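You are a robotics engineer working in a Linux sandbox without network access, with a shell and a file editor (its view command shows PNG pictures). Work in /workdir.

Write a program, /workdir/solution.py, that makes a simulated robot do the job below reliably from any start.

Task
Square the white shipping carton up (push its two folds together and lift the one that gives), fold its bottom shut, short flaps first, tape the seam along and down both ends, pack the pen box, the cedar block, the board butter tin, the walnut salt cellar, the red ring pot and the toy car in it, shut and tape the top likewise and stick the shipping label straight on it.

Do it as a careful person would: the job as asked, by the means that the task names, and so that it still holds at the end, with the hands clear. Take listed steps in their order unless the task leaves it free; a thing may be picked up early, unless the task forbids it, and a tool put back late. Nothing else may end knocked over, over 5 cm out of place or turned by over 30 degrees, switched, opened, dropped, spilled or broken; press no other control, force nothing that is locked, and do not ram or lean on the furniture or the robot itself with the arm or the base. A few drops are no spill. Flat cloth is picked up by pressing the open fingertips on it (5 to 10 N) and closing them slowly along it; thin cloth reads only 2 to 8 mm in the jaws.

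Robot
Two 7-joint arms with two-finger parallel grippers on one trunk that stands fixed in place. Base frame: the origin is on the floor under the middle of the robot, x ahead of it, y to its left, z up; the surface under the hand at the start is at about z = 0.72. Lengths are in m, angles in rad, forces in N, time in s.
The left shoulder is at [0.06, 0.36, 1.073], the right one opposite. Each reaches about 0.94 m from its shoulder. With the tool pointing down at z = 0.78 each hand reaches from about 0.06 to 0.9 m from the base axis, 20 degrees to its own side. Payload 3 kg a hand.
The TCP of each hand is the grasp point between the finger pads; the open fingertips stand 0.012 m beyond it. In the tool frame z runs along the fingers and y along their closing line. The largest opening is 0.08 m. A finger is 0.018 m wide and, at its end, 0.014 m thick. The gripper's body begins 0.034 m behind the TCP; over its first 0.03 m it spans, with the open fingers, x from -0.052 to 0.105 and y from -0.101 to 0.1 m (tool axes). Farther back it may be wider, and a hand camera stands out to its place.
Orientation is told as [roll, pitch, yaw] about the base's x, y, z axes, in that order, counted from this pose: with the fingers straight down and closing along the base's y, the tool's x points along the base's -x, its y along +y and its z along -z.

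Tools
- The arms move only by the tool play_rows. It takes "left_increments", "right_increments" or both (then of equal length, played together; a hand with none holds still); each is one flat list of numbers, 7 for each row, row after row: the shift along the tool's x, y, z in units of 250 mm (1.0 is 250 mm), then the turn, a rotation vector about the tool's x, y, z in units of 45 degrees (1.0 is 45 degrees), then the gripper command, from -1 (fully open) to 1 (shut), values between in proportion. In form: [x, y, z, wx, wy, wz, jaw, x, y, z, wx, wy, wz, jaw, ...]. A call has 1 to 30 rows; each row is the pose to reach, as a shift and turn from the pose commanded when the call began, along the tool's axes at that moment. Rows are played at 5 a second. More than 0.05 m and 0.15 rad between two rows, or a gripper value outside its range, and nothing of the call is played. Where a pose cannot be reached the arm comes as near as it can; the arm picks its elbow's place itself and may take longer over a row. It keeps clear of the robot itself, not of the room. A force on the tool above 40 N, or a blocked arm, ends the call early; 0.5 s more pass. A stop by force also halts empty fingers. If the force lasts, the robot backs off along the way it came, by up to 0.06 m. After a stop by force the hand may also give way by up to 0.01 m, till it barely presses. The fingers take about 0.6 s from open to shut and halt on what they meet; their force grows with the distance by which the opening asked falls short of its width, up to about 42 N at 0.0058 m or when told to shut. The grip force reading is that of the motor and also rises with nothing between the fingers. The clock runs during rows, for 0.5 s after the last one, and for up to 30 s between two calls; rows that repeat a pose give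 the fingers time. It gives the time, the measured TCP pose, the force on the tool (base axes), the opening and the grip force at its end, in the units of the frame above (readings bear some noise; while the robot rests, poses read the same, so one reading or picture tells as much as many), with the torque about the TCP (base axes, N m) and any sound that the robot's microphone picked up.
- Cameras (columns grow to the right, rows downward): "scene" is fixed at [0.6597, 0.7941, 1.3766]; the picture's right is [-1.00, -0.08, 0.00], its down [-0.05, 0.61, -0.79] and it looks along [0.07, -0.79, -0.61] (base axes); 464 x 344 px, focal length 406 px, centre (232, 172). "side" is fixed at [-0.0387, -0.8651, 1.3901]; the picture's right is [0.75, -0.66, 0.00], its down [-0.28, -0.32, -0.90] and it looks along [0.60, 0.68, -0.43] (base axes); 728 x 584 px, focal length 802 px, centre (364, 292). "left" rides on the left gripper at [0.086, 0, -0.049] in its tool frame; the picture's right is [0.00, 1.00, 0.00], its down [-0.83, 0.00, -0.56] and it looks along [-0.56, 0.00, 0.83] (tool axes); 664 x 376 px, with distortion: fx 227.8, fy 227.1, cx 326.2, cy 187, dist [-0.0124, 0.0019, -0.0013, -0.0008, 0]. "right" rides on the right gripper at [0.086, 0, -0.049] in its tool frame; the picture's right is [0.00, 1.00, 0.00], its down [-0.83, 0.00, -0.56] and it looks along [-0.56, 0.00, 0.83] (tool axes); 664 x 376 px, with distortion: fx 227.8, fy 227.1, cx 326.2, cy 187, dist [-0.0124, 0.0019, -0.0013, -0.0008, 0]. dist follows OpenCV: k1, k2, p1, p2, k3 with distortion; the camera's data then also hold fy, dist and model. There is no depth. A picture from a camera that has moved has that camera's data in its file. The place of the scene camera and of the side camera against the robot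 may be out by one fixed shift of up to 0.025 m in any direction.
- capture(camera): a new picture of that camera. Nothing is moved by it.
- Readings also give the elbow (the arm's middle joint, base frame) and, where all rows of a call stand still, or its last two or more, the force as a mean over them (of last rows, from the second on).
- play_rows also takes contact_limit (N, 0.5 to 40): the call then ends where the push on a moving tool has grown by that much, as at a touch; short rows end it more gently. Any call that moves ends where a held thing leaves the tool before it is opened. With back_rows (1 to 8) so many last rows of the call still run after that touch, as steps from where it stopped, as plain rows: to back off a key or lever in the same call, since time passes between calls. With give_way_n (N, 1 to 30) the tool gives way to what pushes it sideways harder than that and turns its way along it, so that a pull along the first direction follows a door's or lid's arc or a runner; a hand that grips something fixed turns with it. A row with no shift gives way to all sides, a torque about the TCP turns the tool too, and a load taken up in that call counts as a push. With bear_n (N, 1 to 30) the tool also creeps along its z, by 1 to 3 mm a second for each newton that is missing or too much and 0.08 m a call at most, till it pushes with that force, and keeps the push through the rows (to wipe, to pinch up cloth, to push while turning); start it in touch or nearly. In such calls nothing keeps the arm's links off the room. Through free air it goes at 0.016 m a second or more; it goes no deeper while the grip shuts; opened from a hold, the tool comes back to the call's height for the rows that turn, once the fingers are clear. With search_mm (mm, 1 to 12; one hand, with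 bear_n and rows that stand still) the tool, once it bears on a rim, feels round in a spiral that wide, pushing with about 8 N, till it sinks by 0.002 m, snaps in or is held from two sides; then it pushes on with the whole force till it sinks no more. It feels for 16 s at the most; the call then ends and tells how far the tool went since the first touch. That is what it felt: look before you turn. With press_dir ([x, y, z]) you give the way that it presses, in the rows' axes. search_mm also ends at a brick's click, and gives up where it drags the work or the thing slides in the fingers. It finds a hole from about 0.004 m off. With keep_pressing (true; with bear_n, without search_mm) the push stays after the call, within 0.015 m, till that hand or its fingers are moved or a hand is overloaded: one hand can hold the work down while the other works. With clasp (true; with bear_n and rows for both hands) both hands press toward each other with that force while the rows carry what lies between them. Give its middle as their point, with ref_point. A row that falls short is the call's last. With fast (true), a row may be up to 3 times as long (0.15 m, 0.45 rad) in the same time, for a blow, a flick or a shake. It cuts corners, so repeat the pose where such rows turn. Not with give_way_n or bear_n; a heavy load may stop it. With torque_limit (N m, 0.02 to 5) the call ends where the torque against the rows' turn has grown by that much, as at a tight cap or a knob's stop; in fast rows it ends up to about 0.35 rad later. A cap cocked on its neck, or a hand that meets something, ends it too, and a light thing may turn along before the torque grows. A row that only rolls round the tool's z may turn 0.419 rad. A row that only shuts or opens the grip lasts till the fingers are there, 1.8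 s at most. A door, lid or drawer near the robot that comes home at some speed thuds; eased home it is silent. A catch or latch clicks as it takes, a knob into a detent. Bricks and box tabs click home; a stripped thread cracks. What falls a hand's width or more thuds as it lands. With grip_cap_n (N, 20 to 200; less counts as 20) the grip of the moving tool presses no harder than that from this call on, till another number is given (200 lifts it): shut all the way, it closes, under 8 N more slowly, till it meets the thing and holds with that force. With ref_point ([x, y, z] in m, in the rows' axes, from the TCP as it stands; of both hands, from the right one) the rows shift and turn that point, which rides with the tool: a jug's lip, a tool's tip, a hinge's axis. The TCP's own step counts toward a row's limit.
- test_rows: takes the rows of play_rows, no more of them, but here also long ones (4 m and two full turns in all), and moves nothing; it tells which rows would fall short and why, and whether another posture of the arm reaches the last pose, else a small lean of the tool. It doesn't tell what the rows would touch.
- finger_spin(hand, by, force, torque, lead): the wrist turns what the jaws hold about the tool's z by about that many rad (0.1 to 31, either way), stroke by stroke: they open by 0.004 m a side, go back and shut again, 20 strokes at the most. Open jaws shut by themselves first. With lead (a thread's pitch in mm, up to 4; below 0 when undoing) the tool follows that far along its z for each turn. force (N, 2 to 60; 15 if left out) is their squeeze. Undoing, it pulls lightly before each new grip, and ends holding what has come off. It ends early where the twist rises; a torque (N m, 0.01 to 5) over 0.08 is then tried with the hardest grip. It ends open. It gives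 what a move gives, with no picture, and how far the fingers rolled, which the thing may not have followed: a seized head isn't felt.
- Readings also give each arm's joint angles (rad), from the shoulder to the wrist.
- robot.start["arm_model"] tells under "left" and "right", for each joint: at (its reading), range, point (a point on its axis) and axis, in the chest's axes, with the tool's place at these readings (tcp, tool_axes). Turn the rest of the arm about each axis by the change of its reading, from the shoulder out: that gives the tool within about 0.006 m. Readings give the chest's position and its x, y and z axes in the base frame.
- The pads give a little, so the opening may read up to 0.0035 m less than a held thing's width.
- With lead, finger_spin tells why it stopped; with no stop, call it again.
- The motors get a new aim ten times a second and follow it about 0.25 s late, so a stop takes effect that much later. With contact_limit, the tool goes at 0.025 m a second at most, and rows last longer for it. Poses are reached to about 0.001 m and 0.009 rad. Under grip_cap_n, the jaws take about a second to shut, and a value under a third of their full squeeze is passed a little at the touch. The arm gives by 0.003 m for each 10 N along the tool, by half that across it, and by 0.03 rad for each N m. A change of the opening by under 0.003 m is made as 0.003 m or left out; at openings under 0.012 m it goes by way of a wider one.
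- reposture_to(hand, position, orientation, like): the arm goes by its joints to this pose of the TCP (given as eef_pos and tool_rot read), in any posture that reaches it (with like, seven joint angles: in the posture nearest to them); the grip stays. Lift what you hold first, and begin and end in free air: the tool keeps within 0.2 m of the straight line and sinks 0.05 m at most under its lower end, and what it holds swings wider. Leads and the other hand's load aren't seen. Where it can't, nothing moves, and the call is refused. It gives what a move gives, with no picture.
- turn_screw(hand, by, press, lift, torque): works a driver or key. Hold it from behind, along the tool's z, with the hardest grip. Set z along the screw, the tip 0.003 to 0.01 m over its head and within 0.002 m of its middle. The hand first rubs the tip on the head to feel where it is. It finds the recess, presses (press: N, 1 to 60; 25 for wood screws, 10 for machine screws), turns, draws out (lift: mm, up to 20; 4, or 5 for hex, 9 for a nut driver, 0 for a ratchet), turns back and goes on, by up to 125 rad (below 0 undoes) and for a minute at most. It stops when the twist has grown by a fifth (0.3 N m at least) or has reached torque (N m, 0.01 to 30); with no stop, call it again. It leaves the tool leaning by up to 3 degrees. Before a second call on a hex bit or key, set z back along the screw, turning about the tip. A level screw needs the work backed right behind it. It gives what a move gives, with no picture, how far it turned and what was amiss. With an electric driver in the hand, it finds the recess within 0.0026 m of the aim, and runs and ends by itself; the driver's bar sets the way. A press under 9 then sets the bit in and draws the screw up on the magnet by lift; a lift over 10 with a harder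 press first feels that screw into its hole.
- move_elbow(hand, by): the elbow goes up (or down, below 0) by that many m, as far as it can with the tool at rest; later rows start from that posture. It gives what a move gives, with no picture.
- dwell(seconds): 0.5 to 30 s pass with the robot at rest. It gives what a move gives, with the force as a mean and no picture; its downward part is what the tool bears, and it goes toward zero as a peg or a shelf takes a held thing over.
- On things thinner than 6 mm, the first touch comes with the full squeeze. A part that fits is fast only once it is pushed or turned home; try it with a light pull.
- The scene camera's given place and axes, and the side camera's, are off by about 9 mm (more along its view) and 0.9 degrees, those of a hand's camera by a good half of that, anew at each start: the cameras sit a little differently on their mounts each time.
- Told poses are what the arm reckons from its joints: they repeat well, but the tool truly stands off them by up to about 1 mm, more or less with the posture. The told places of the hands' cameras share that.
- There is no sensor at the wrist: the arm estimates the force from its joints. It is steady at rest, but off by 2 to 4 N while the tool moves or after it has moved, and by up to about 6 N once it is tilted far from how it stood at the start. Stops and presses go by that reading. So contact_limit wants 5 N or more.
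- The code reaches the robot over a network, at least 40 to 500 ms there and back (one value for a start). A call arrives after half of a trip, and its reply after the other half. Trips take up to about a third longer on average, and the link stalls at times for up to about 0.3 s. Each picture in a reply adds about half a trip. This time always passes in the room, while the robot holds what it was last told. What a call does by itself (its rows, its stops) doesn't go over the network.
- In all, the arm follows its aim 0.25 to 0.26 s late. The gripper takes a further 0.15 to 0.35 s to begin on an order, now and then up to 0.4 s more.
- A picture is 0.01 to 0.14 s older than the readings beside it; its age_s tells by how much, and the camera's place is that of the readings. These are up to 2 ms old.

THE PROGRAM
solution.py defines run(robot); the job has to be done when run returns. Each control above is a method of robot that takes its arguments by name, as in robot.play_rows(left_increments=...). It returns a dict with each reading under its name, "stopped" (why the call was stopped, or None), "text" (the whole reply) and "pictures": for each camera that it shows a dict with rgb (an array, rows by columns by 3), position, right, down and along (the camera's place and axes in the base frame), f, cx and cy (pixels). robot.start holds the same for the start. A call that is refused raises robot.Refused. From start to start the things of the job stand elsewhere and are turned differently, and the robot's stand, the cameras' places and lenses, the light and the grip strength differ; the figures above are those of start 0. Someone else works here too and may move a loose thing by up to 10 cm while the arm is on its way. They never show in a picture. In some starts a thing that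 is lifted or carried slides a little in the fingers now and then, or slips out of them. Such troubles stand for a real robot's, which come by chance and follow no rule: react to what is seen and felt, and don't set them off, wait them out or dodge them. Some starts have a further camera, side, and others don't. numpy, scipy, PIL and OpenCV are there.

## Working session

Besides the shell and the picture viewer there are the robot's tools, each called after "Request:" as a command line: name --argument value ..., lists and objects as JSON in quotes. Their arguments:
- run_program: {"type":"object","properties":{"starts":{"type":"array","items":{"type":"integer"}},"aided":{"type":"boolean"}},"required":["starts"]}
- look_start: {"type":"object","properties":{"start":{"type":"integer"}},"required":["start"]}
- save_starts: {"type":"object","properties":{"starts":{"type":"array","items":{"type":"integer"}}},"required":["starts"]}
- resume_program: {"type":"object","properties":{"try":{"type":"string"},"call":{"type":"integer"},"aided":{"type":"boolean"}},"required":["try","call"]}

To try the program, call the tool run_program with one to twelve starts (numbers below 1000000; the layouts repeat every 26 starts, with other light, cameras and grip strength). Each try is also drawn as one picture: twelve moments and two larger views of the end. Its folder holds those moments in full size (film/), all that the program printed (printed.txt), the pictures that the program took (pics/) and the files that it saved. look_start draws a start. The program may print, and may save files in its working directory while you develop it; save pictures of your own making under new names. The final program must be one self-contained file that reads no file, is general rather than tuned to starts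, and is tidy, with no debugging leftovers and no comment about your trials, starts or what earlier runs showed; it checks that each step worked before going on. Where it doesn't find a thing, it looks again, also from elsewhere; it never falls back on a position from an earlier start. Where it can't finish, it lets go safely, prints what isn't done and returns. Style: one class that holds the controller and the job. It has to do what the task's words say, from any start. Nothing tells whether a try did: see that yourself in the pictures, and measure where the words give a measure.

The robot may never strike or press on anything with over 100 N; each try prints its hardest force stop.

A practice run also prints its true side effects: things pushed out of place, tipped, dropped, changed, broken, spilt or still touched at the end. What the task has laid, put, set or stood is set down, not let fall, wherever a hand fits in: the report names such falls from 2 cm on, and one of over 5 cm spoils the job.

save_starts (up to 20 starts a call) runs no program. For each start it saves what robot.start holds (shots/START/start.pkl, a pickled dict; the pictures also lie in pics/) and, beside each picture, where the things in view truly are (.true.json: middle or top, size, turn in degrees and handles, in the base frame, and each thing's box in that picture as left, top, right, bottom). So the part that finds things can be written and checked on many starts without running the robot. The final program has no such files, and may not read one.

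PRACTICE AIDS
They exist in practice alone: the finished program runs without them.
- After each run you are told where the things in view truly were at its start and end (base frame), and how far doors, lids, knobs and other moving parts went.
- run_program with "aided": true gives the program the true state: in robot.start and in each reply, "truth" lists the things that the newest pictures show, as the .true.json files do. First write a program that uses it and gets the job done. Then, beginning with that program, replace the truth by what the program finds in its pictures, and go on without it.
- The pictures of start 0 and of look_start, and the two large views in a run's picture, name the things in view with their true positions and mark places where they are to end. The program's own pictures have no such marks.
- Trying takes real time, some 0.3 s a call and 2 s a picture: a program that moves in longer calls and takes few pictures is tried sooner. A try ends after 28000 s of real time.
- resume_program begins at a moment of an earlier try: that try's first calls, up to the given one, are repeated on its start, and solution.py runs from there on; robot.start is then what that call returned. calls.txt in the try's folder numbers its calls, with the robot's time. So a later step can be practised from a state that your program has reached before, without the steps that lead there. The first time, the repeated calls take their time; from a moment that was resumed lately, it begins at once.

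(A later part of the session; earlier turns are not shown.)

```bash
cd /workdir && cat src/p0_head* src/p1_motion*
```

```text
"""Erect a flat shipping carton, tape its bottom, pack six goods, tape its top and label it.

Poses are 4 x 4 matrices in the base frame; lengths are in metres and angles in degrees.
A box frame lies on the table under the box's middle, with x along the seam.
"""
import itertools
import math
from collections import namedtuple
from contextlib import suppress
from functools import partial
from types import SimpleNamespace

import cv2
import numpy as np
from scipy.optimize import least_squares
from scipy.spatial.transform import Rotation

X, Y, Z = np.eye(3)
DOWN = np.diag([-1.0, 1.0, -1.0])
HANDS = ("left", "right")
SIDE = {"left": 1, "right": -1}
TABLE = 0.72
FINGERTIP = 0.012  # beyond the TCP
TRIES = 5  # for each step of the job

# The carton: hinge lines from its middle, flap length and board thickness.
HALF_LENGTH, HALF_WIDTH = 0.122, 0.087
LONG_HINGE, SHORT_HINGE, FLAP, BOARD = 0.051, 0.047, 0.086, 0.0035
FLAPS = [(0, -1), (1, 0), (0, 1), (-1, 0)]  # each is named by the way from the box's middle to its wall
BOTTOM_UP, UPRIGHT = 0.187, 2 * LONG_HINGE + BOARD / 2  # the deck: how high its upper hinges stand

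# Where the box stands while it is shut and taped (x, y, heading): the gun's whole path is in reach there.
WORKPLACE = (0.67, -0.078, -11)
LABEL_PLACE = (0.67, 0.0, 4)  # there the box leaves room for the hand at the label feeder
LABEL_LINE = 0.042  # of the label, beside the seam

FLOOR = 0.0075  # of the upright box, above the table
BOARD_TOP = 0.015  # of the order board

# The goods in packing order. Width, width where the jaws hold it, height and height of the grasp; the row across the
# box and the offset from the jaws toward that row's wall; then places along the seam: where the jaws set it down and
# where they get behind it, each with the hand's lean, and where it is pushed to.
Good = namedtuple("Good", "width waist height grasp row offset down behind goal")
GOODS = {
    "pen box": Good(0.04, 0.039, 0.024, 0.026, 1, -0.026, (-0.024, -9), (0.018, 0), -0.094),
    "cedar block": Good(0.042, 0.042, 0.022, 0.02, 1, 0.008, (0.019, 1), (-0.026, -12), 0.094),
    "board butter tin": Good(0.054, 0.053, 0.026, 0.025, 1, 0.004, (0.019, 1), (-0.03, -16), 0.048),
    "walnut salt cellar": Good(0.055, 0.054, 0.035, 0.03, -1, 0.004, (0.019, 2), (-0.03, -16), 0.088),
    "red ring pot": Good(0.042, 0.041, 0.032, 0.022, -1, 0.004, (0.012, -2), None, 0.012),
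    "toy car": Good(0.041, 0.026, 0.032, 0.02, 1, 0.006, (-0.026, -12), None, -0.026),
}
REACH = 0.808  # from the shoulder, for taking a good with the hand nearly upright
DRAWN_TO = 0.84  # the x to which a good beyond that is dragged
SPARE_PLACES = [(0.70, 0.39), (0.795, 0.39), (0.605, 0.39)]  # on the table beside the order board

# Arm postures from which the two-handed moves stay clear of the joint limits.
POSTURES = {
    "ready": {"left": [0.2, 0.1, 0.1, 2.0, 0.0, 1.0, 0.3], "right": [0.2, 0.1, 0.1, 2.0, 0.0, 1.0, 0.3]},
    "hold flap": {"left": [0.66, 1.0, 0.32, 1.81, -2.25, 1.33, -0.44]},
    "clasp": {"left": [-0.1, 0.9, 0.5, 1.67, 1.2, 0.8, 0.2], "right": [-0.1, 0.8, 0.1, 1.7, 1.3, 1.2, 0.1]},
    "turn over": {"left": [0.1, 1.0, 0.2, 1.1, 1.0, 1.4, -2.1], "right": [-0.4, 0.4, 0.4, 2.2, 1.5, 0.9, -2.5]},
    "label": {"right": [-0.88, 0.89, 1.0, 1.85, -2.53, 0.47, 0.33]},
}

# Where the left hand looks at the flat carton from: target x and y, azimuth, slant, distance. The right mirrors it.
CALIBRATION_VIEWS = [(0.74, 0.16, 180, 32, 0.33), (0.74, 0.06, 135, 50, 0.37), (0.70, 0.06, 90, 42, 0.35),
                     (0.68, 0.16, 135, 15, 0.34)]
CARTON_VIEWS = [(122, 48, 0.38), (100, 42, 0.36), (135, 52, 0.43)]  # for later looks: azimuth, slant, distance

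# Colours as ranges of logarithms against the carton's white: lightness, red over green, green over blue.
TONES = {
    "red": [(-1.9, -0.15), (0.6, 1.7), (-0.1, 0.4)], "tape": [(-1.55, -0.05), (0.23, 0.6), (0.25, 0.9)],
    "green": [(-1.9, -0.45), (-0.7, -0.03), (0.0, 0.45)], "blue": [(-1.6, 0.1), (-0.7, -0.04), (-0.9, -0.16)],
    "yellow": [(-1.2, 0.4), (-0.02, 0.38), (0.5, 2.0)], "cedar": [(-1.35, 0.0), (0.32, 0.72), (0.03, 0.42)],
    "walnut": [(-1.8, -0.8), (0.15, 0.45), (0.05, 0.4)], "maple": [(-0.5, 0.4), (0.03, 0.25), (0.17, 0.39)],
    "paper": [(-0.5, 0.5), (-0.11, 0.11), (-0.13, 0.13)], "black": [(-1.9, -0.65), (-0.17, 0.07), (-0.22, 0.06)],
    "board": [(-1.2, 0.3), (0.07, 0.24), (0.19, 0.45)], "table": [(-1.4, 0.4), (-0.08, 0.07), (-0.12, 0.12)],
}

# The solids by which a thing is known, from the lowest: colour, length, width (0 if round), middle, bottom and top.
SOLIDS = {
    "pen box": [("green", 0.148, 0.037, 0, 0, 0, 0.025)],
    "cedar block": [("cedar", 0.023, 0.041, 0.0235, 0, 0, 0.022), ("cedar", 0.023, 0.041, -0.0235, 0, 0, 0.022)],
    "board butter tin": [("yellow", 0.047, 0, 0, 0, 0.026, 0.026)],
    "walnut salt cellar": [("walnut", 0.051, 0, 0, 0, 0, 0.024), ("maple", 0.0545, 0, 0, 0, 0.024, 0.033)],
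    "red ring pot": [("red", 0.04, 0, 0, 0, 0.004, 0.028)],
    "toy car": [("blue", 0.082, 0.025, 0, 0, 0.014, 0.018), ("blue", 0.041, 0.025, -0.0085, 0, 0.018, 0.032)],
    "tape gun": [("red", 0.129, 0.018, -0.0545, 0, 0.015, 0.042), ("tape", 0.108, 0, 0.072, 0.0265, 0.012, 0.054),
                 ("red", 0.0735, 0, 0.071, 0.0265, 0.053, 0.053)],
    "shipping label": [("black", 0.12, 0.118, 0, 0.026, 0, 0.074), ("paper", 0.076, 0.115, 0, 0, 0.0755, 0.0755)],
}


class Trouble(Exception):
    """A step did not work."""


def unit(v):
    v = np.asarray(v, float)
    return v / np.linalg.norm(v)


def sin(deg):
    return np.sin(np.radians(deg))


def cos(deg):
    return np.cos(np.radians(deg))


def turn(axis, deg):
    return Rotation.from_rotvec(unit(axis) * math.radians(deg)).as_matrix()


def frame(p=(0, 0, 0), R=np.eye(3)):
    T = np.eye(4)
    T[:3, :3], T[:3, 3] = R, p
    return T


def on_table(x, y, yaw):
    return frame([x, y, TABLE], turn(Z, yaw))


def heading(T):
    return math.degrees(math.atan2(T[1, 0], T[0, 0]))


def wrap(deg, period=360):
    return (deg + period / 2) % period - period / 2


def shifted(T, d):
    return frame(T[:3, 3] + d, T[:3, :3])


def raised(T, h):
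    return shifted(T, h * Z)


def apply(T, points):
    return np.asarray(points, float) @ T[:3, :3].T + T[:3, 3]


def aim(z, x):
    """The tool axes with the fingers along z and the camera toward x."""
    z = unit(z)
    y = unit(np.cross(z, x))
    return np.column_stack([np.cross(y, z), y, z])


def blend(A, B, t):
    w = Rotation.from_matrix(A[:3, :3].T @ B[:3, :3]).as_rotvec()
    return frame(A[:3, 3] + t * (B[:3, 3] - A[:3, 3]), A[:3, :3] @ Rotation.from_rotvec(w * t).as_matrix())


def from_shoulder(T):
    """The level distance from the left shoulder."""
    return math.dist(T[:2, 3], (0.06, 0.36))


def apart(A, B):
    """Distance and angle between two poses."""
    angle = Rotation.from_matrix(A[:3, :3].T @ B[:3, :3]).magnitude()
    return np.linalg.norm(A[:3, 3] - B[:3, 3]), math.degrees(angle)


HAND_CAMERA = frame([0.086, 0, -0.049], np.column_stack([Y, -unit([0.83, 0, 0.56]), unit([-0.56, 0, 0.83])]))
PARKED = {"left": frame([0.52, 0.28, 1.06], DOWN), "right": frame([0.52, -0.40, 1.06], DOWN)}


class CartonPacker:
    """The controller of both arms and the packing job."""

    def __init__(self, robot):
        self.robot = robot
        self.readings = dict(robot.start)
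        self.aimed = {hand: self.pose(hand) for hand in HANDS}
        self.opening = dict.fromkeys(HANDS, 0.08)
        self.sounds = ""
        self.correction = {}  # of each hand camera's mount
        self.white = {}  # the carton's colour in each camera
        self.views = None  # the pictures of the carton, as long as nothing has been done to it since
        self.tube = None  # the lowest wall of the lying carton
        self.shear = 0  # the angle between its walls
        self.box = None  # the standing carton
        self.deck = BOTTOM_UP
        self.flaps = dict.fromkeys(FLAPS, 0)  # how far the upper flaps lean in
        self.strips = 0  # of tape on the upper seam
        self.roller = None  # the tape gun's, in the right tool's frame
        self.gun_rest = None  # the grasp at which the gun was picked up
        self.packed = set()
        self.unload = None  # puts back what a hand holds
        self.tries = 0  # that the present step has had

    # ------------------------------------------------------------------ motion

    def call(self, control, **arguments):
        try:
            reply = getattr(self.robot, control)(**arguments)
        except self.robot.Refused as refusal:
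            raise Trouble(f"{control} was refused: {refusal}") from refusal
        self.readings.update(reply)
        self.sounds += "".join(line for line in reply["text"].splitlines() if line.startswith("heard"))
        return reply

    def pose(self, hand):
        R = Rotation.from_euler("xyz", self.readings[hand + "_tool_rot"]).as_matrix() @ DOWN
        return frame(self.readings[hand + "_eef_pos"], R)

    def force(self, hand):
        return np.array(self.readings[hand + "_wrist_force"])

    def gap(self, hand):
        return self.readings[hand + "_finger_gap"]

    def give(self, hand, point=(0, 0, 0)):
        """How far a point that rides with the tool is pushed from where it was told to go."""
        return apply(self.pose(hand), point) - apply(self.aimed[hand], point)

    def play(self, rows, **options):
        """Play rows of (pose, opening) for each hand. Returns why they ended early, or None."""
        count = len(next(iter(rows.values())))
        for first in range(0, count, 30):
            arguments = {}
            for hand, path in rows.items():
                start, numbers = np.linalg.inv(self.aimed[hand]), []
                for T, opening in path[first:first + 30]:
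                    step = start @ T
                    numbers += [*(step[:3, 3] / 0.25), *(Rotation.from_matrix(step[:3, :3]).as_rotvec() * 4 / math.pi),
                                np.clip(1 - opening / 0.04, -1, 1)]
                    self.aimed[hand], self.opening[hand] = T, opening
                arguments[hand + "_increments"] = [float(n) for n in numbers]
            stop = self.call("play_rows", **arguments, **options)["stopped"]
            for hand in rows:
                distance, angle = apart(self.aimed[hand], self.pose(hand))
                if distance > 0.006 + 0.0007 * np.linalg.norm(self.force(hand)) or angle > 9:
                    stop = stop or f"the {hand} hand fell short by {distance:.3f} m and {angle:.0f} degrees"
            if stop:
                self.aimed = {hand: self.pose(hand) for hand in HANDS}
                return stop
        return None

    def attempt(self, left=None, right=None, pace=0.045, twist=8.0, **options):
        """Take the hands in step through waypoints: each a pose, or a pose with the opening to have there."""
        ways = {hand: way if isinstance(way, list) else [way]
                for hand, way in zip(HANDS, (left, right)) if way is not None}
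        rows = {hand: [(self.aimed[hand], self.opening[hand])] for hand in ways}
        for leg in range(max(map(len, ways.values()))):
            goals, count = {}, 1
            for hand, way in ways.items():
                goal = way[min(leg, len(way) - 1)]
                goals[hand] = goal if isinstance(goal, tuple) else (goal, rows[hand][-1][1])
                distance, angle = apart(rows[hand][-1][0], goals[hand][0])
                count = max(count, math.ceil(distance / pace), math.ceil(angle / twist))
            for hand, (T, opening) in goals.items():
                T0, opening0 = rows[hand][-1]
                rows[hand] += [(blend(T0, T, t), opening0 + t * (opening - opening0))
                               for t in np.arange(1, count + 1) / count]
        return self.play({hand: path[1:] for hand, path in rows.items()}, **options)

    def move(self, left=None, right=None, **options):
        stop = self.attempt(left, right, **options)
        if stop:
            raise Trouble(stop)

    def travel(self, left=None, right=None, **options):
        """A move that begins in free air, where the hands stand just as they were told."""
        for hand, way in zip(HANDS, (left, right)):
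            distance, angle = apart(self.aimed[hand], self.pose(hand))
            if way is not None and (distance > 0.0025 or angle > 2.5):
                self.aimed[hand] = self.pose(hand)
        self.move(left, right, **options)

    def grip(self, hand, opening, **options):
        """Ask for an opening and wait till the jaws have it or stand still. Returns their gap."""
        for _ in range(4):
            before = self.gap(hand)
            self.play({hand: [(self.aimed[hand], opening)] * 2}, **options)
            if min(abs(self.gap(hand) - opening), abs(self.gap(hand) - before)) < 0.0025:
                break
        return self.gap(hand)

    def reposture(self, hand, T, posture):
        angles = Rotation.from_matrix(T[:3, :3] @ DOWN).as_euler("xyz")
        stop = self.call("reposture_to", hand=hand, position=T[:3, 3].tolist(), orientation=angles.tolist(),
                         like=POSTURES[posture][hand])["stopped"]
        self.aimed[hand] = self.pose(hand) if stop else T
        if stop:
            raise Trouble(stop)

    def lifted(self, hand, height=1.05):
        return raised(self.aimed[hand], max(0.0, height - self.aimed[hand][2, 3]))

    def rise(self, *hands, height=1.05):
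        self.travel(**{hand: self.lifted(hand, height) for hand in hands})

    def park(self, *hands):
        """Straight up, then out of the other hand's way with open jaws."""
        self.travel(**{hand: [self.lifted(hand), (PARKED[hand], 0.08)] for hand in hands})

    def reset(self, *hands):
        """Park the hands with their arms in the usual posture."""
        for hand in hands:
            stop = self.attempt(**{hand: self.lifted(hand)})
            if self.aimed[hand][2, 3] < 0.98:
                raise Trouble(stop)
            self.reposture(hand, PARKED[hand], "ready")

    def put_down(self, hand, rest, clearance=0.22):
        """Set what the hand holds down at this grasp, unless it is gone. Returns whether it was still there."""
        held = self.grip(hand, 0) > 0.008
        if held:
            over = raised(rest, clearance)
            self.move(**{hand: [self.lifted(hand, over[2, 3]), over, raised(rest, 0.02)]}, pace=0.03)
            self.attempt(**{hand: rest}, pace=0.004, contact_limit=10)
            self.grip(hand, self.gap(hand) + 0.024)
        self.unload = None
        self.attempt(**{hand: self.lifted(hand, rest[2, 3] + 0.05)}, pace=0.012)
        return held

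    def let_go(self):
        """Put back what the hands hold, back them off along their fingers and park them."""
        if self.unload:
            self.unload()
        self.attempt(**{hand: [(self.aimed[hand], min(0.08, self.gap(hand) + 0.01))] * 4
                        + [self.aimed[hand] @ frame(-0.03 * Z)] for hand in HANDS}, pace=0.01)
        self.reset(*HANDS)
```

```bash
cd /workdir && cat src/p6_job.py src/p7_job.py src/p9_run* src/aid.py
```

```text
    # ------------------------------------------------------------------ packing

    def find_good(self, name):
        """Look for a good on the order board, then beside the box and in it."""
        yaw = -90 + (0, -40, 40)[self.tries % 3] * GOODS[name].row  # tells where the jaws go round a round good
        x, y = self.box[:2, 3]
        lookouts = [(frame([0.72, 0.22, 0.98], DOWN), (0.77, 0.22)),
                    (frame([0.68, 0.14, 1.02], turn(Z, -50) @ DOWN), (0.72, 0.12)),
                    (frame([x + 0.03, y, 1.02], turn(Z, heading(self.box)) @ DOWN), (x, y)),
                    (frame([x - 0.03, y - 0.05, 1.0], turn(Z, heading(self.box) - 80) @ DOWN), (x, y)),
                    (frame([0.62, 0.3, 1.05], DOWN), (0.77, 0.28))]
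        return self.sight("left", name, [(lookout, raised(on_table(*middle, yaw), BOARD_TOP)) for lookout, middle in lookouts])

    @staticmethod
    def over_good(name, T, offset=None, lean=None):
        """The left hand's grasp across a good at T; far from the shoulder it leans outward to reach."""
        good = GOODS[name]
        R = turn(Z, 55 * good.row + wrap(heading(T) - 90 + 35 * good.row, 180)) @ DOWN
        upright = frame(T[:3, 3] + (good.offset if offset is None else offset) * R[:, 0] + good.grasp * Z, R)
        if lean is None:
            lean = np.interp(from_shoulder(upright), [0.778, 0.81, 0.835], [0, 8, 16])
        return upright @ frame(R=turn(X, math.copysign(lean, -R[1, 0])))

    def make_way(self, name, good):
        """Set the goods aside that would be in the way when this one is drawn nearer."""
        places = {other: self.find_good(other) for other in GOODS if other not in self.packed | {name}}
        for other, T in places.items():
            if DRAWN_TO - 0.06 < T[0, 3] < good[0, 3] and abs(T[1, 3] - good[1, 3]) < 0.11:
                spare = max(SPARE_PLACES, key=lambda p: min(0.09, *(math.dist(p, P[:2, 3]) for P in places.values())))
                self.pick(other, self.find_good(other))
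                places[other] = on_table(*spare, heading(T))
                if not self.put_down("left", self.over_good(other, places[other]), 0.075):
                    raise Trouble(f"the {other} has left the jaws")

    def draw_nearer(self, name, good):
        """Press the farther fingertip on a good that lies beyond reach and drag it toward the robot."""
        def touch(T):
            lean = np.interp(from_shoulder(T), [0.83, 0.875], [5, 13])
            over = self.over_good(name, raised(T, GOODS[name].height - GOODS[name].grasp), -0.01 * GOODS[name].row, lean)
            pose = shifted(over, -FINGERTIP * over[:3, 2] - 0.04 * over[:3, 1] * np.sign(over[0, 1]))
            return shifted(pose, X * min(0.003, 0.833 - from_shoulder(pose)))

        good = self.home_in("left", name, good, lambda T: shifted(touch(T), [-0.04, 0, 0.08]))
        self.move(left=raised(touch(good), 0.04))
        self.move(left=raised(touch(good), 0.008), contact_limit=10)
        self.move(left=raised(touch(good), -0.005), pace=0.003)
        outward = unit(self.aimed["left"][:3, 1] * self.aimed["left"][0, 1] * [1, 1, 0])
        nearer = shifted(good, min(DRAWN_TO - good[0, 3], REACH - 0.012 - from_shoulder(good)) * outward)
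        self.move(left=raised(touch(nearer), -0.005), pace=0.005)
        self.move(left=raised(self.aimed["left"], 0.1))

    def pick(self, name, good):
        """Take a good and lift it over its neighbours."""
        good = self.home_in("left", name, good, lambda T: raised(self.over_good(name, T, 0), 0.06))
        grasp = self.over_good(name, good)
        self.move(left=raised(grasp, 0.035))
        self.grip("left", GOODS[name].width + 0.016)
        self.move(left=grasp, contact_limit=10)
        gap = self.grip("left", 0, grip_cap_n=20)
        if gap < 0.012 or abs(gap - GOODS[name].waist) > 0.004 * (1 + self.tries) ** 2:
            raise Trouble(f"the jaws missed the {name}")
        self.unload = partial(self.put_down, "left", grasp)
        self.move(left=raised(grasp, 0.02), pace=0.007)
        self.move(left=raised(grasp, 0.06), pace=0.02)

    def in_box(self, row, height, along=0.0, lean=0.0):
        """The left hand inside the box, with its camera turned away from that row's wall."""
        return self.box @ frame([along, row * 0.026 + self.midway(), FLOOR + height], turn(Y, -lean) @ aim(-Z, -row * Y))

    def set_down(self, name):
        """Lower the held good into the middle of the box, where the hand fits, till it stands."""
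        good, at, gap = GOODS[name], partial(self.in_box, GOODS[name].row), self.gap("left")
        along, lean = good.down
        standing = good.grasp * cos(lean) + good.width / 2 * abs(sin(lean))
        self.travel(left=[self.lifted("left", at(0.225)[2, 3]), at(0.225), at(0.205)], pace=0.03)
        if not self.attempt(left=[at(0.075), at(standing + 0.014, along, lean)], contact_limit=12):
            self.attempt(left=at(standing - 0.001, along, lean), contact_limit=8)
        if self.grip("left", 0) < gap / 2:
            raise Trouble(f"the {name} has left the jaws")
        if self.aimed["left"][2, 3] - at(standing)[2, 3] > (0.045 if self.tries else 0.018):
            raise Trouble(f"something is in the way of the {name}")
        self.grip("left", max(good.width, gap) + 0.008)
        self.unload = None
        self.packed.add(name)
        self.move(left=[(raised(self.aimed["left"], 0.003), max(good.width, gap) + 0.016),
                        at(good.height + 0.022, 0.014 * np.sign(good.goal))], pace=0.008, twist=4)

    def push_aside(self, name):
        """Get the shut fingers behind a good and open them, so that a finger's back pushes it to its end of the box."""
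        good, at = GOODS[name], partial(self.in_box, GOODS[name].row)
        end, face, low = np.sign(good.goal), abs(good.goal) - good.width / 2 - 0.018, max(0.024, good.height - 0.003)
        self.move(left=(at(good.height + 0.023, *good.behind), 0), pace=0.012, twist=6)
        self.grip("left", 0)
        self.move(left=at(good.height + 0.007, *good.behind), contact_limit=8)
        self.move(left=[at(low, -0.008 * end, -4), at(low, min(face, 0.014) * end, 1.5 * end - 3.5)], pace=0.004, twist=3)
        self.move(left=[(self.aimed["left"], opening) for opening in np.linspace(0, 2 * max(face - 0.014, 0), 8)])
        self.move(left=(at(low + 0.004, 0, -2), 0.01), pace=0.01)

    def fetch(self, name, good, cramped):
        """Take a good from where it lies; if that is close beside the box, the box makes way meanwhile."""
        if cramped:
            self.park("left")
            self.drag_box(shifted(self.box, -0.11 * self.box[:3, 1]))
            self.park("right")
            good = self.find_good(name)
        if from_shoulder(good) > REACH:
            self.make_way(name, good)
            self.draw_nearer(name, self.find_good(name))
            good = self.find_good(name)
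        self.pick(name, good)
        if cramped:
            self.move(left=[self.lifted("left", 0.95), shifted(self.lifted("left", 0.95), 0.2 * Y)], pace=0.03)
            self.drag_box(on_table(*WORKPLACE))
            self.park("right")

    def pack(self, name):
        if not self.stands_at(WORKPLACE):
            return self.place_box(WORKPLACE)
        at = partial(self.in_box, GOODS[name].row)
        self.travel(right=PARKED["right"])
        good = self.find_good(name)
        along, across = np.abs(apply(np.linalg.inv(self.box), good[:3, 3])[:2])
        if along < HALF_LENGTH and across < HALF_WIDTH:  # it has slipped into the box
            self.packed.add(name)
            self.travel(left=[self.lifted("left"), (at(0.225), 0)])
            self.move(left=at(0.075), contact_limit=12)
        else:
            self.fetch(name, good, cramped=along < HALF_LENGTH + 0.1 and across < HALF_WIDTH + 0.115)
            self.set_down(name)
        if GOODS[name].behind:
            self.push_aside(name)
        self.move(left=[raised(self.aimed["left"], 0.03), at(0.08), at(0.25)], pace=0.025)

    # ------------------------------------------------------------------ the label

    @staticmethod
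    def at_label(edge, back, up, pitch):
        """The right hand behind a label's edge, with one finger above the other."""
        return edge @ frame([-back, 0, up], aim([cos(pitch), 0, -sin(pitch)], -Y))

    def take_label(self):
        """Pinch the label's overhanging edge and draw it off its feeder."""
        self.travel(left=PARKED["left"])
        lookouts = [self.viewpoint([0.93, -0.3, 0.79], azimuth, 50, 0.3) for azimuth in (180, -140)]
        feeder = self.sight("right", "shipping label", [(lookout, on_table(0.93, -0.3, -90)) for lookout in lookouts])
        feeder = self.home_in("right", "shipping label", feeder,
                              lambda T: self.viewpoint(T[:3, 3] + 0.075 * Z, heading(T) - 90, 50, 0.21))
        edge = feeder @ frame([0, -0.05, 0.08], turn(Z, 90))
        self.reposture("right", self.at_label(edge, 0.08, 0.14, 30), "label")
        self.travel(right=(self.at_label(edge, 0.035, 0, 30), 0.034))
        self.grip("right", 0.034)
        self.move(right=self.at_label(edge, 0, 0, 30), contact_limit=8)
        self.move(right=(self.at_label(edge, -0.001, 0.006, 30), 0.012))
        self.move(right=[(self.at_label(edge, -0.002, 0.009, 30), 0)] * 3, grip_cap_n=20)
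        self.grip("right", 0)
        self.move(right=self.at_label(edge, 0.012, 0.022, 30), pace=0.005)
        self.move(right=[self.at_label(edge, 0.054, 0.053, 30), self.at_label(edge, 0.12, 0.16, 40)], pace=0.012)

    def at_wiper(self, along, across, height, swing=-10, lean=26):
        """The shut left fingertips, leaning so that they slide on the box's top."""
        R = turn(Z, swing) @ turn(X, -lean) @ aim(-Z, Y)
        return self.on_deck([along, LABEL_LINE + across, height + 0.0045] - FINGERTIP * R[:, 2], R)

    def lay_label(self):
        """Lay the label along the left flap; the left hand pins it while the right slips out."""
        edge, pin = self.on_deck([-0.045, LABEL_LINE, 0.002]), partial(self.at_wiper, swing=-32, lean=33)
        self.travel([(pin(0.06, 0.14, 0.15), 0), pin(0.06, 0.1, 0.06)], self.at_label(edge, 0, 0.14, 40), pace=0.025)
        self.move(right=[self.at_label(edge, -0.008, 0.075, 40), self.at_label(edge, 0, 0.037, 46)], pace=0.005)
        self.move(left=[pin(0.045, 0.02, 0.025), pin(0.042, 0, 0.01)], pace=0.015)
        self.move(left=pin(0.042, 0, -0.002), pace=0.003)
        self.grip("right", 0.016)
        self.move(right=self.at_label(edge, 0.035, 0.04, 48), pace=0.003)
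        self.travel(right=self.at_label(edge, 0.1, 0.16, 45))
        self.reset("right")

    def wipe_label(self):
        """The right hand holds the box while the left wipes the label down in three lines."""
        hold = self.on_deck([0, -0.068, 0.0105], turn(X, 40) @ aim(-Z, -Y))
        self.travel(right=[(shifted(hold, 0.08 * Z - 0.08 * self.box[:3, 1]), 0.06), raised(hold, 0.02)])
        self.move(right=hold, pace=0.005)
        self.move(left=[self.at_wiper(0.03, 0, -0.002), self.at_wiper(-0.052, 0, -0.002)], pace=0.008, twist=4)
        for across in (-0.026, 0.026):
            self.move(left=[raised(self.aimed["left"], 0.014), self.at_wiper(0.052, across, 0.01)], pace=0.02)
            self.move(left=self.at_wiper(0.052, across, -0.002), pace=0.004)
            self.move(left=self.at_wiper(-0.052, across, -0.002), pace=0.008)
        self.move(raised(self.aimed["left"], 0.04), raised(hold, 0.04))
        self.reset(*HANDS)

    def label(self):
        if not self.stands_at(LABEL_PLACE):
            return self.place_box(LABEL_PLACE)
        self.take_label()
        self.lay_label()
        self.wipe_label()

    def label_outline(self, p, eye):
        T, t = raised(on_table(*p), self.deck + 0.002), np.linspace(-0.9, 0.9, 14)[:, None]
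        inward = np.repeat([X, -X, Y, -Y], len(t), 0)
        along = np.cross(Z, inward)
        points = (np.tile(t, (4, 1)) * along - inward) * [0.057, 0.038, 0]
        return apply(T, points), along @ T[:3, :3].T, inward @ T[:3, :3].T, np.ones(len(points), bool)

    def is_labelled(self):
        """Whether the pictures show the label straight on the box's top, where it covers the tape's edge."""
        p = np.r_[self.on_deck([-0.007, LABEL_LINE, 0])[:2, 3], heading(self.box)]
        p, share = self.refine(self.views, self.label_outline, self.search(self.views, self.label_outline, p, 0.03, 10, 0.003),
                               np.array([0.01, 0.01, 3]))
        return share > 0.6 and abs(p[2] - heading(self.box)) < 6

    # ------------------------------------------------------------------ the job

    def steps(self):
        """The job in its order. Each step has its words, its action and the test of whether it is done."""
        def folded(flap, angle):
            return self.flaps[flap] > angle

        def shutting(face):
            return [(f"fold the {face}'s first short flap", partial(self.fold_short_flap, 1), partial(folded, (1, 0), 57)),
                    (f"fold the {face}'s other short flap", partial(self.fold_short_flap, -1), partial(folded, (-1, 0), 57)),
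                    ("set the box right for taping", partial(self.place_box, WORKPLACE), partial(self.stands_at, WORKPLACE)),
                    (f"fold the {face}'s first long flap", self.fold_right_flap, partial(folded, (0, -1), 30)),
                    (f"fold the {face}'s other long flap", self.fold_left_flap, partial(folded, (0, 1), 30)),
                    (f"tape the {face}", self.tape, self.is_taped)]

        return [("push the carton's folds together", self.push_folds, lambda: self.shear > 7),
                ("square the carton up", self.break_creases, lambda: self.shear > 60),
                ("stand it on end", self.stand_up, lambda: self.box is not None),
                *shutting("bottom"),
                ("turn the box over", self.turn_over, lambda: self.deck == UPRIGHT),
                *[(f"pack the {name}", partial(self.pack, name), partial(self.packed.__contains__, name)) for name in GOODS],
                *shutting("top"),
                ("stick the label on", self.label, self.is_labelled)]

    def achieve(self, what, action, done):
        """Look, act and look again until a step is seen to be done. Returns whether it is."""
        troubled = False
        for self.tries in range(TRIES + 1):
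            try:
                if troubled:
                    self.let_go()
                self.views, troubled = self.views or self.find_carton(), False
                if done():
                    return True
                if self.tries < TRIES:
                    self.views = None
                    action()
            except (Trouble, ValueError, cv2.error) as trouble:
                print(f"While trying to {what}: {trouble}")
                self.views, troubled = None, True
        return False

    def run(self):
        steps = self.steps()
        while steps and self.achieve(*steps[0]):
            steps.pop(0)
        try:
            self.let_go() if steps else self.park(*HANDS)
        except Trouble as trouble:
            print(f"The hands could not be brought clear: {trouble}")
        print("Not done: " + "; ".join(step[0] for step in steps) + "." if steps else "The job is done.")


def run(robot):
    CartonPacker(robot).run()


import pickle, base64, time, builtins, traceback
LOG = open("log.txt", "w")


def print(*a, show=True):
    builtins.print(*a, file=LOG, flush=True)
    if show: builtins.print(*[str(x)[:200] for x in a])


def log(*a):
    print(*a, show=False)


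class Dev(CartonPacker):
    calls = 0
    step = ""

    def call(self, control, **a):
        self.calls += 1
        r = super().call(control, **a)
        self._heard = " ".join(l[7:] for l in r["text"].splitlines() if l.startswith("heard"))
        if any(w in self._heard for w in ("thud", "crack", "bang")): print("HEARD", self.calls, self.step, self._heard)
        return r

    def where(self):
        return [f"{f.name}:{f.lineno}" for f in traceback.extract_stack() if f.name in CartonPacker.__dict__ and f.name not in ("attempt", "move", "travel", "play", "where", "run", "achieve", "grip", "roll", "move_clasped")]

    def play(self, rows, **o):
        self._heard = ""
        stop = super().play(rows, **o)
        s = f"[{self.calls} {self.readings['time_s']:.0f}s] {(self.where() or ['?'])[-1]}"
        B = self.box if self.box is not None else on_table(0, 0, 0)
        for h in rows:
            P, e = self.pose(h), self.give(h) @ B[:3, :3] * 1000
            s += f" | {h[0]} {np.round(P[:3,3],3).tolist()} e{e.round(1).tolist()} F{np.round(self.force(h) @ B[:3, :3]).astype(int).tolist()} g{self.gap(h):.4f}"
            if h == "right" and self.gun_rest is not None and self.unload:
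                r = (np.linalg.inv(self.on_deck([0, 0, 0])) @ self.aimed[h] @ self.roller)[:3, 3]
                s += f" G{self.readings['right_grip_force']:.0f} roller{r[::2].round(4).tolist()} give{(self.give(h, self.roller[:3, 3]) @ B[:3, :3] * 1000).round(1).tolist()}"
        log(s.replace(", ", ","), self._heard)
        if stop:
            log("   STOP", self.calls, stop[:150], {h: self.readings[h + "_joint angles"] for h in rows} if "short" in stop else "")
        if HOOK: exec(HOOK, {**globals(), "self": self, "where": self.where(), "rows": rows})
        return stop

    def things(self):
        return {t["name"].replace("white shipping carton", "C"): t for t in self.readings.get("truth", [])}

    def true_box(self, T):
        t = T["C"]; yaw = heading(self.box) + wrap(t["yaw"] - heading(self.box), 180)
        c = np.array(t["centre"]); v = turn(Z, yaw) @ Y
        if "C back wall" in T: m = (c + T["C back wall"]["centre"]) / 2
        else: m = c + v * 0.087 * np.sign(v @ (self.box[:3, 3] - c))
        box = on_table(m[0], m[1], yaw); flaps = {k: 0.0 for k in FLAPS}
        for n, f in T.items():
            if "flap" in n and f["pivot"][2] > TABLE + self.deck - 0.02:
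                p = apply(np.linalg.inv(box), f["pivot"])
                flaps[(int(np.sign(p[0])), 0) if abs(p[0]) > abs(p[1]) else (0, int(np.sign(p[1])))] = f["now"]
        return box, flaps

    def capture(self, hand):
        reply = self.call("capture", camera=hand)
        r = self.make_view(hand, reply["pictures"][hand])
        pickle.dump(dict(view=SimpleNamespace(**{**r.__dict__, "tones": None, "clear": None}), truth=reply.get("truth"), step=self.step, call=self.calls, where=self.where(),
                         state={k: getattr(self, k, None) for k in ("box", "deck", "flaps", "tube", "shear", "strips")},
                         tool={h: self.pose(h) for h in HANDS}), open(f"view_{self.calls:03d}_{hand}.pkl", "wb"))
        self._seen = {**getattr(self, "_seen", {}), **self.things()}
        return r

    def look(self, *hands):
        self._seen = {}
        return super().look(*hands)

    def spot(self, view, name, *a):
        score, T = super().spot(view, name, *a)
        t = self._seen.get("red tape gun" if name == "tape gun" else name)
        log("   spot", name, round(float(score), 2), T[:3, 3].round(4), round(heading(T), 1), t and (t["centre"], t["yaw"], t.get("tilt")))
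        return score, T

    def refine(self, views, outline, p, slack, reaches=(4, 3, 2, 2)):
        q, share = super().refine(views, outline, p, slack, reaches)
        if len(reaches) == 4 and self.tube is not None: log("   fit", q[:2].round(4), q[2:].round(1).tolist(), round(float(share), 2))
        return q, share

    def coverage(self, view, colour, points):
        c = super().coverage(view, colour, points)
        if colour == "tape": log("   tape", view.hand, c.round(1).tolist() if False else " ".join(f"{x:.1f}" for x in c))
        return c

    def see_box(self, views):
        super().see_box(views)
        if "C" in self._seen:
            box, flaps = self.true_box(self._seen)
            goods = [f"{n.split()[-1]} {apply(np.linalg.inv(box), t['centre']).round(3).tolist()} y{t.get('yaw')} t{t.get('tilt')}" for n, t in self._seen.items() if n in self.packed]
            log("   true", box[:2, 3].round(4), round(heading(box)), [flaps[f] for f in FLAPS], "; ".join(goods).replace(", ", ","))

    def save(self, name):
        state = {k: v for k, v in self.__dict__.items() if k not in ("robot", "readings", "views", "unload") and not k.startswith("_")}
        pickle.dump({**state, "calls": self.calls}, open(f"state_{name}.pkl", "wb"))

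    def steps(self):
        steps = super().steps()
        self._names = [s[0] for s in steps]
        return steps[FIRST or 0:None if LAST is None else LAST + 1]

    def achieve(self, what, action, done):
        k = self._names.index(what); self.step = what
        self.save(k)
        log(f"== {k} {what} call={self.calls} t={self.readings['time_s']:.0f} real={time.time()-T0:.0f}")
        ok = super().achieve(what, action, done)
        if self.tries > 1 + (k == 22): print(f"-- {k} {what}: {self.tries} tries, call {self.calls}")
        self.save(k + 1)
        return ok


def run(robot):
    global T0
    T0 = time.time()
    job = Dev(robot)
    if STATE:
        job.__dict__.update(pickle.loads(base64.b64decode(STATE)))
    exec(CODE, {**globals(), 'job': job, 'self': job})
    if not ONLY: job.run()
    print(f"== end call={job.calls} t={job.readings['time_s']:.0f} real={time.time()-T0:.0f}")
```

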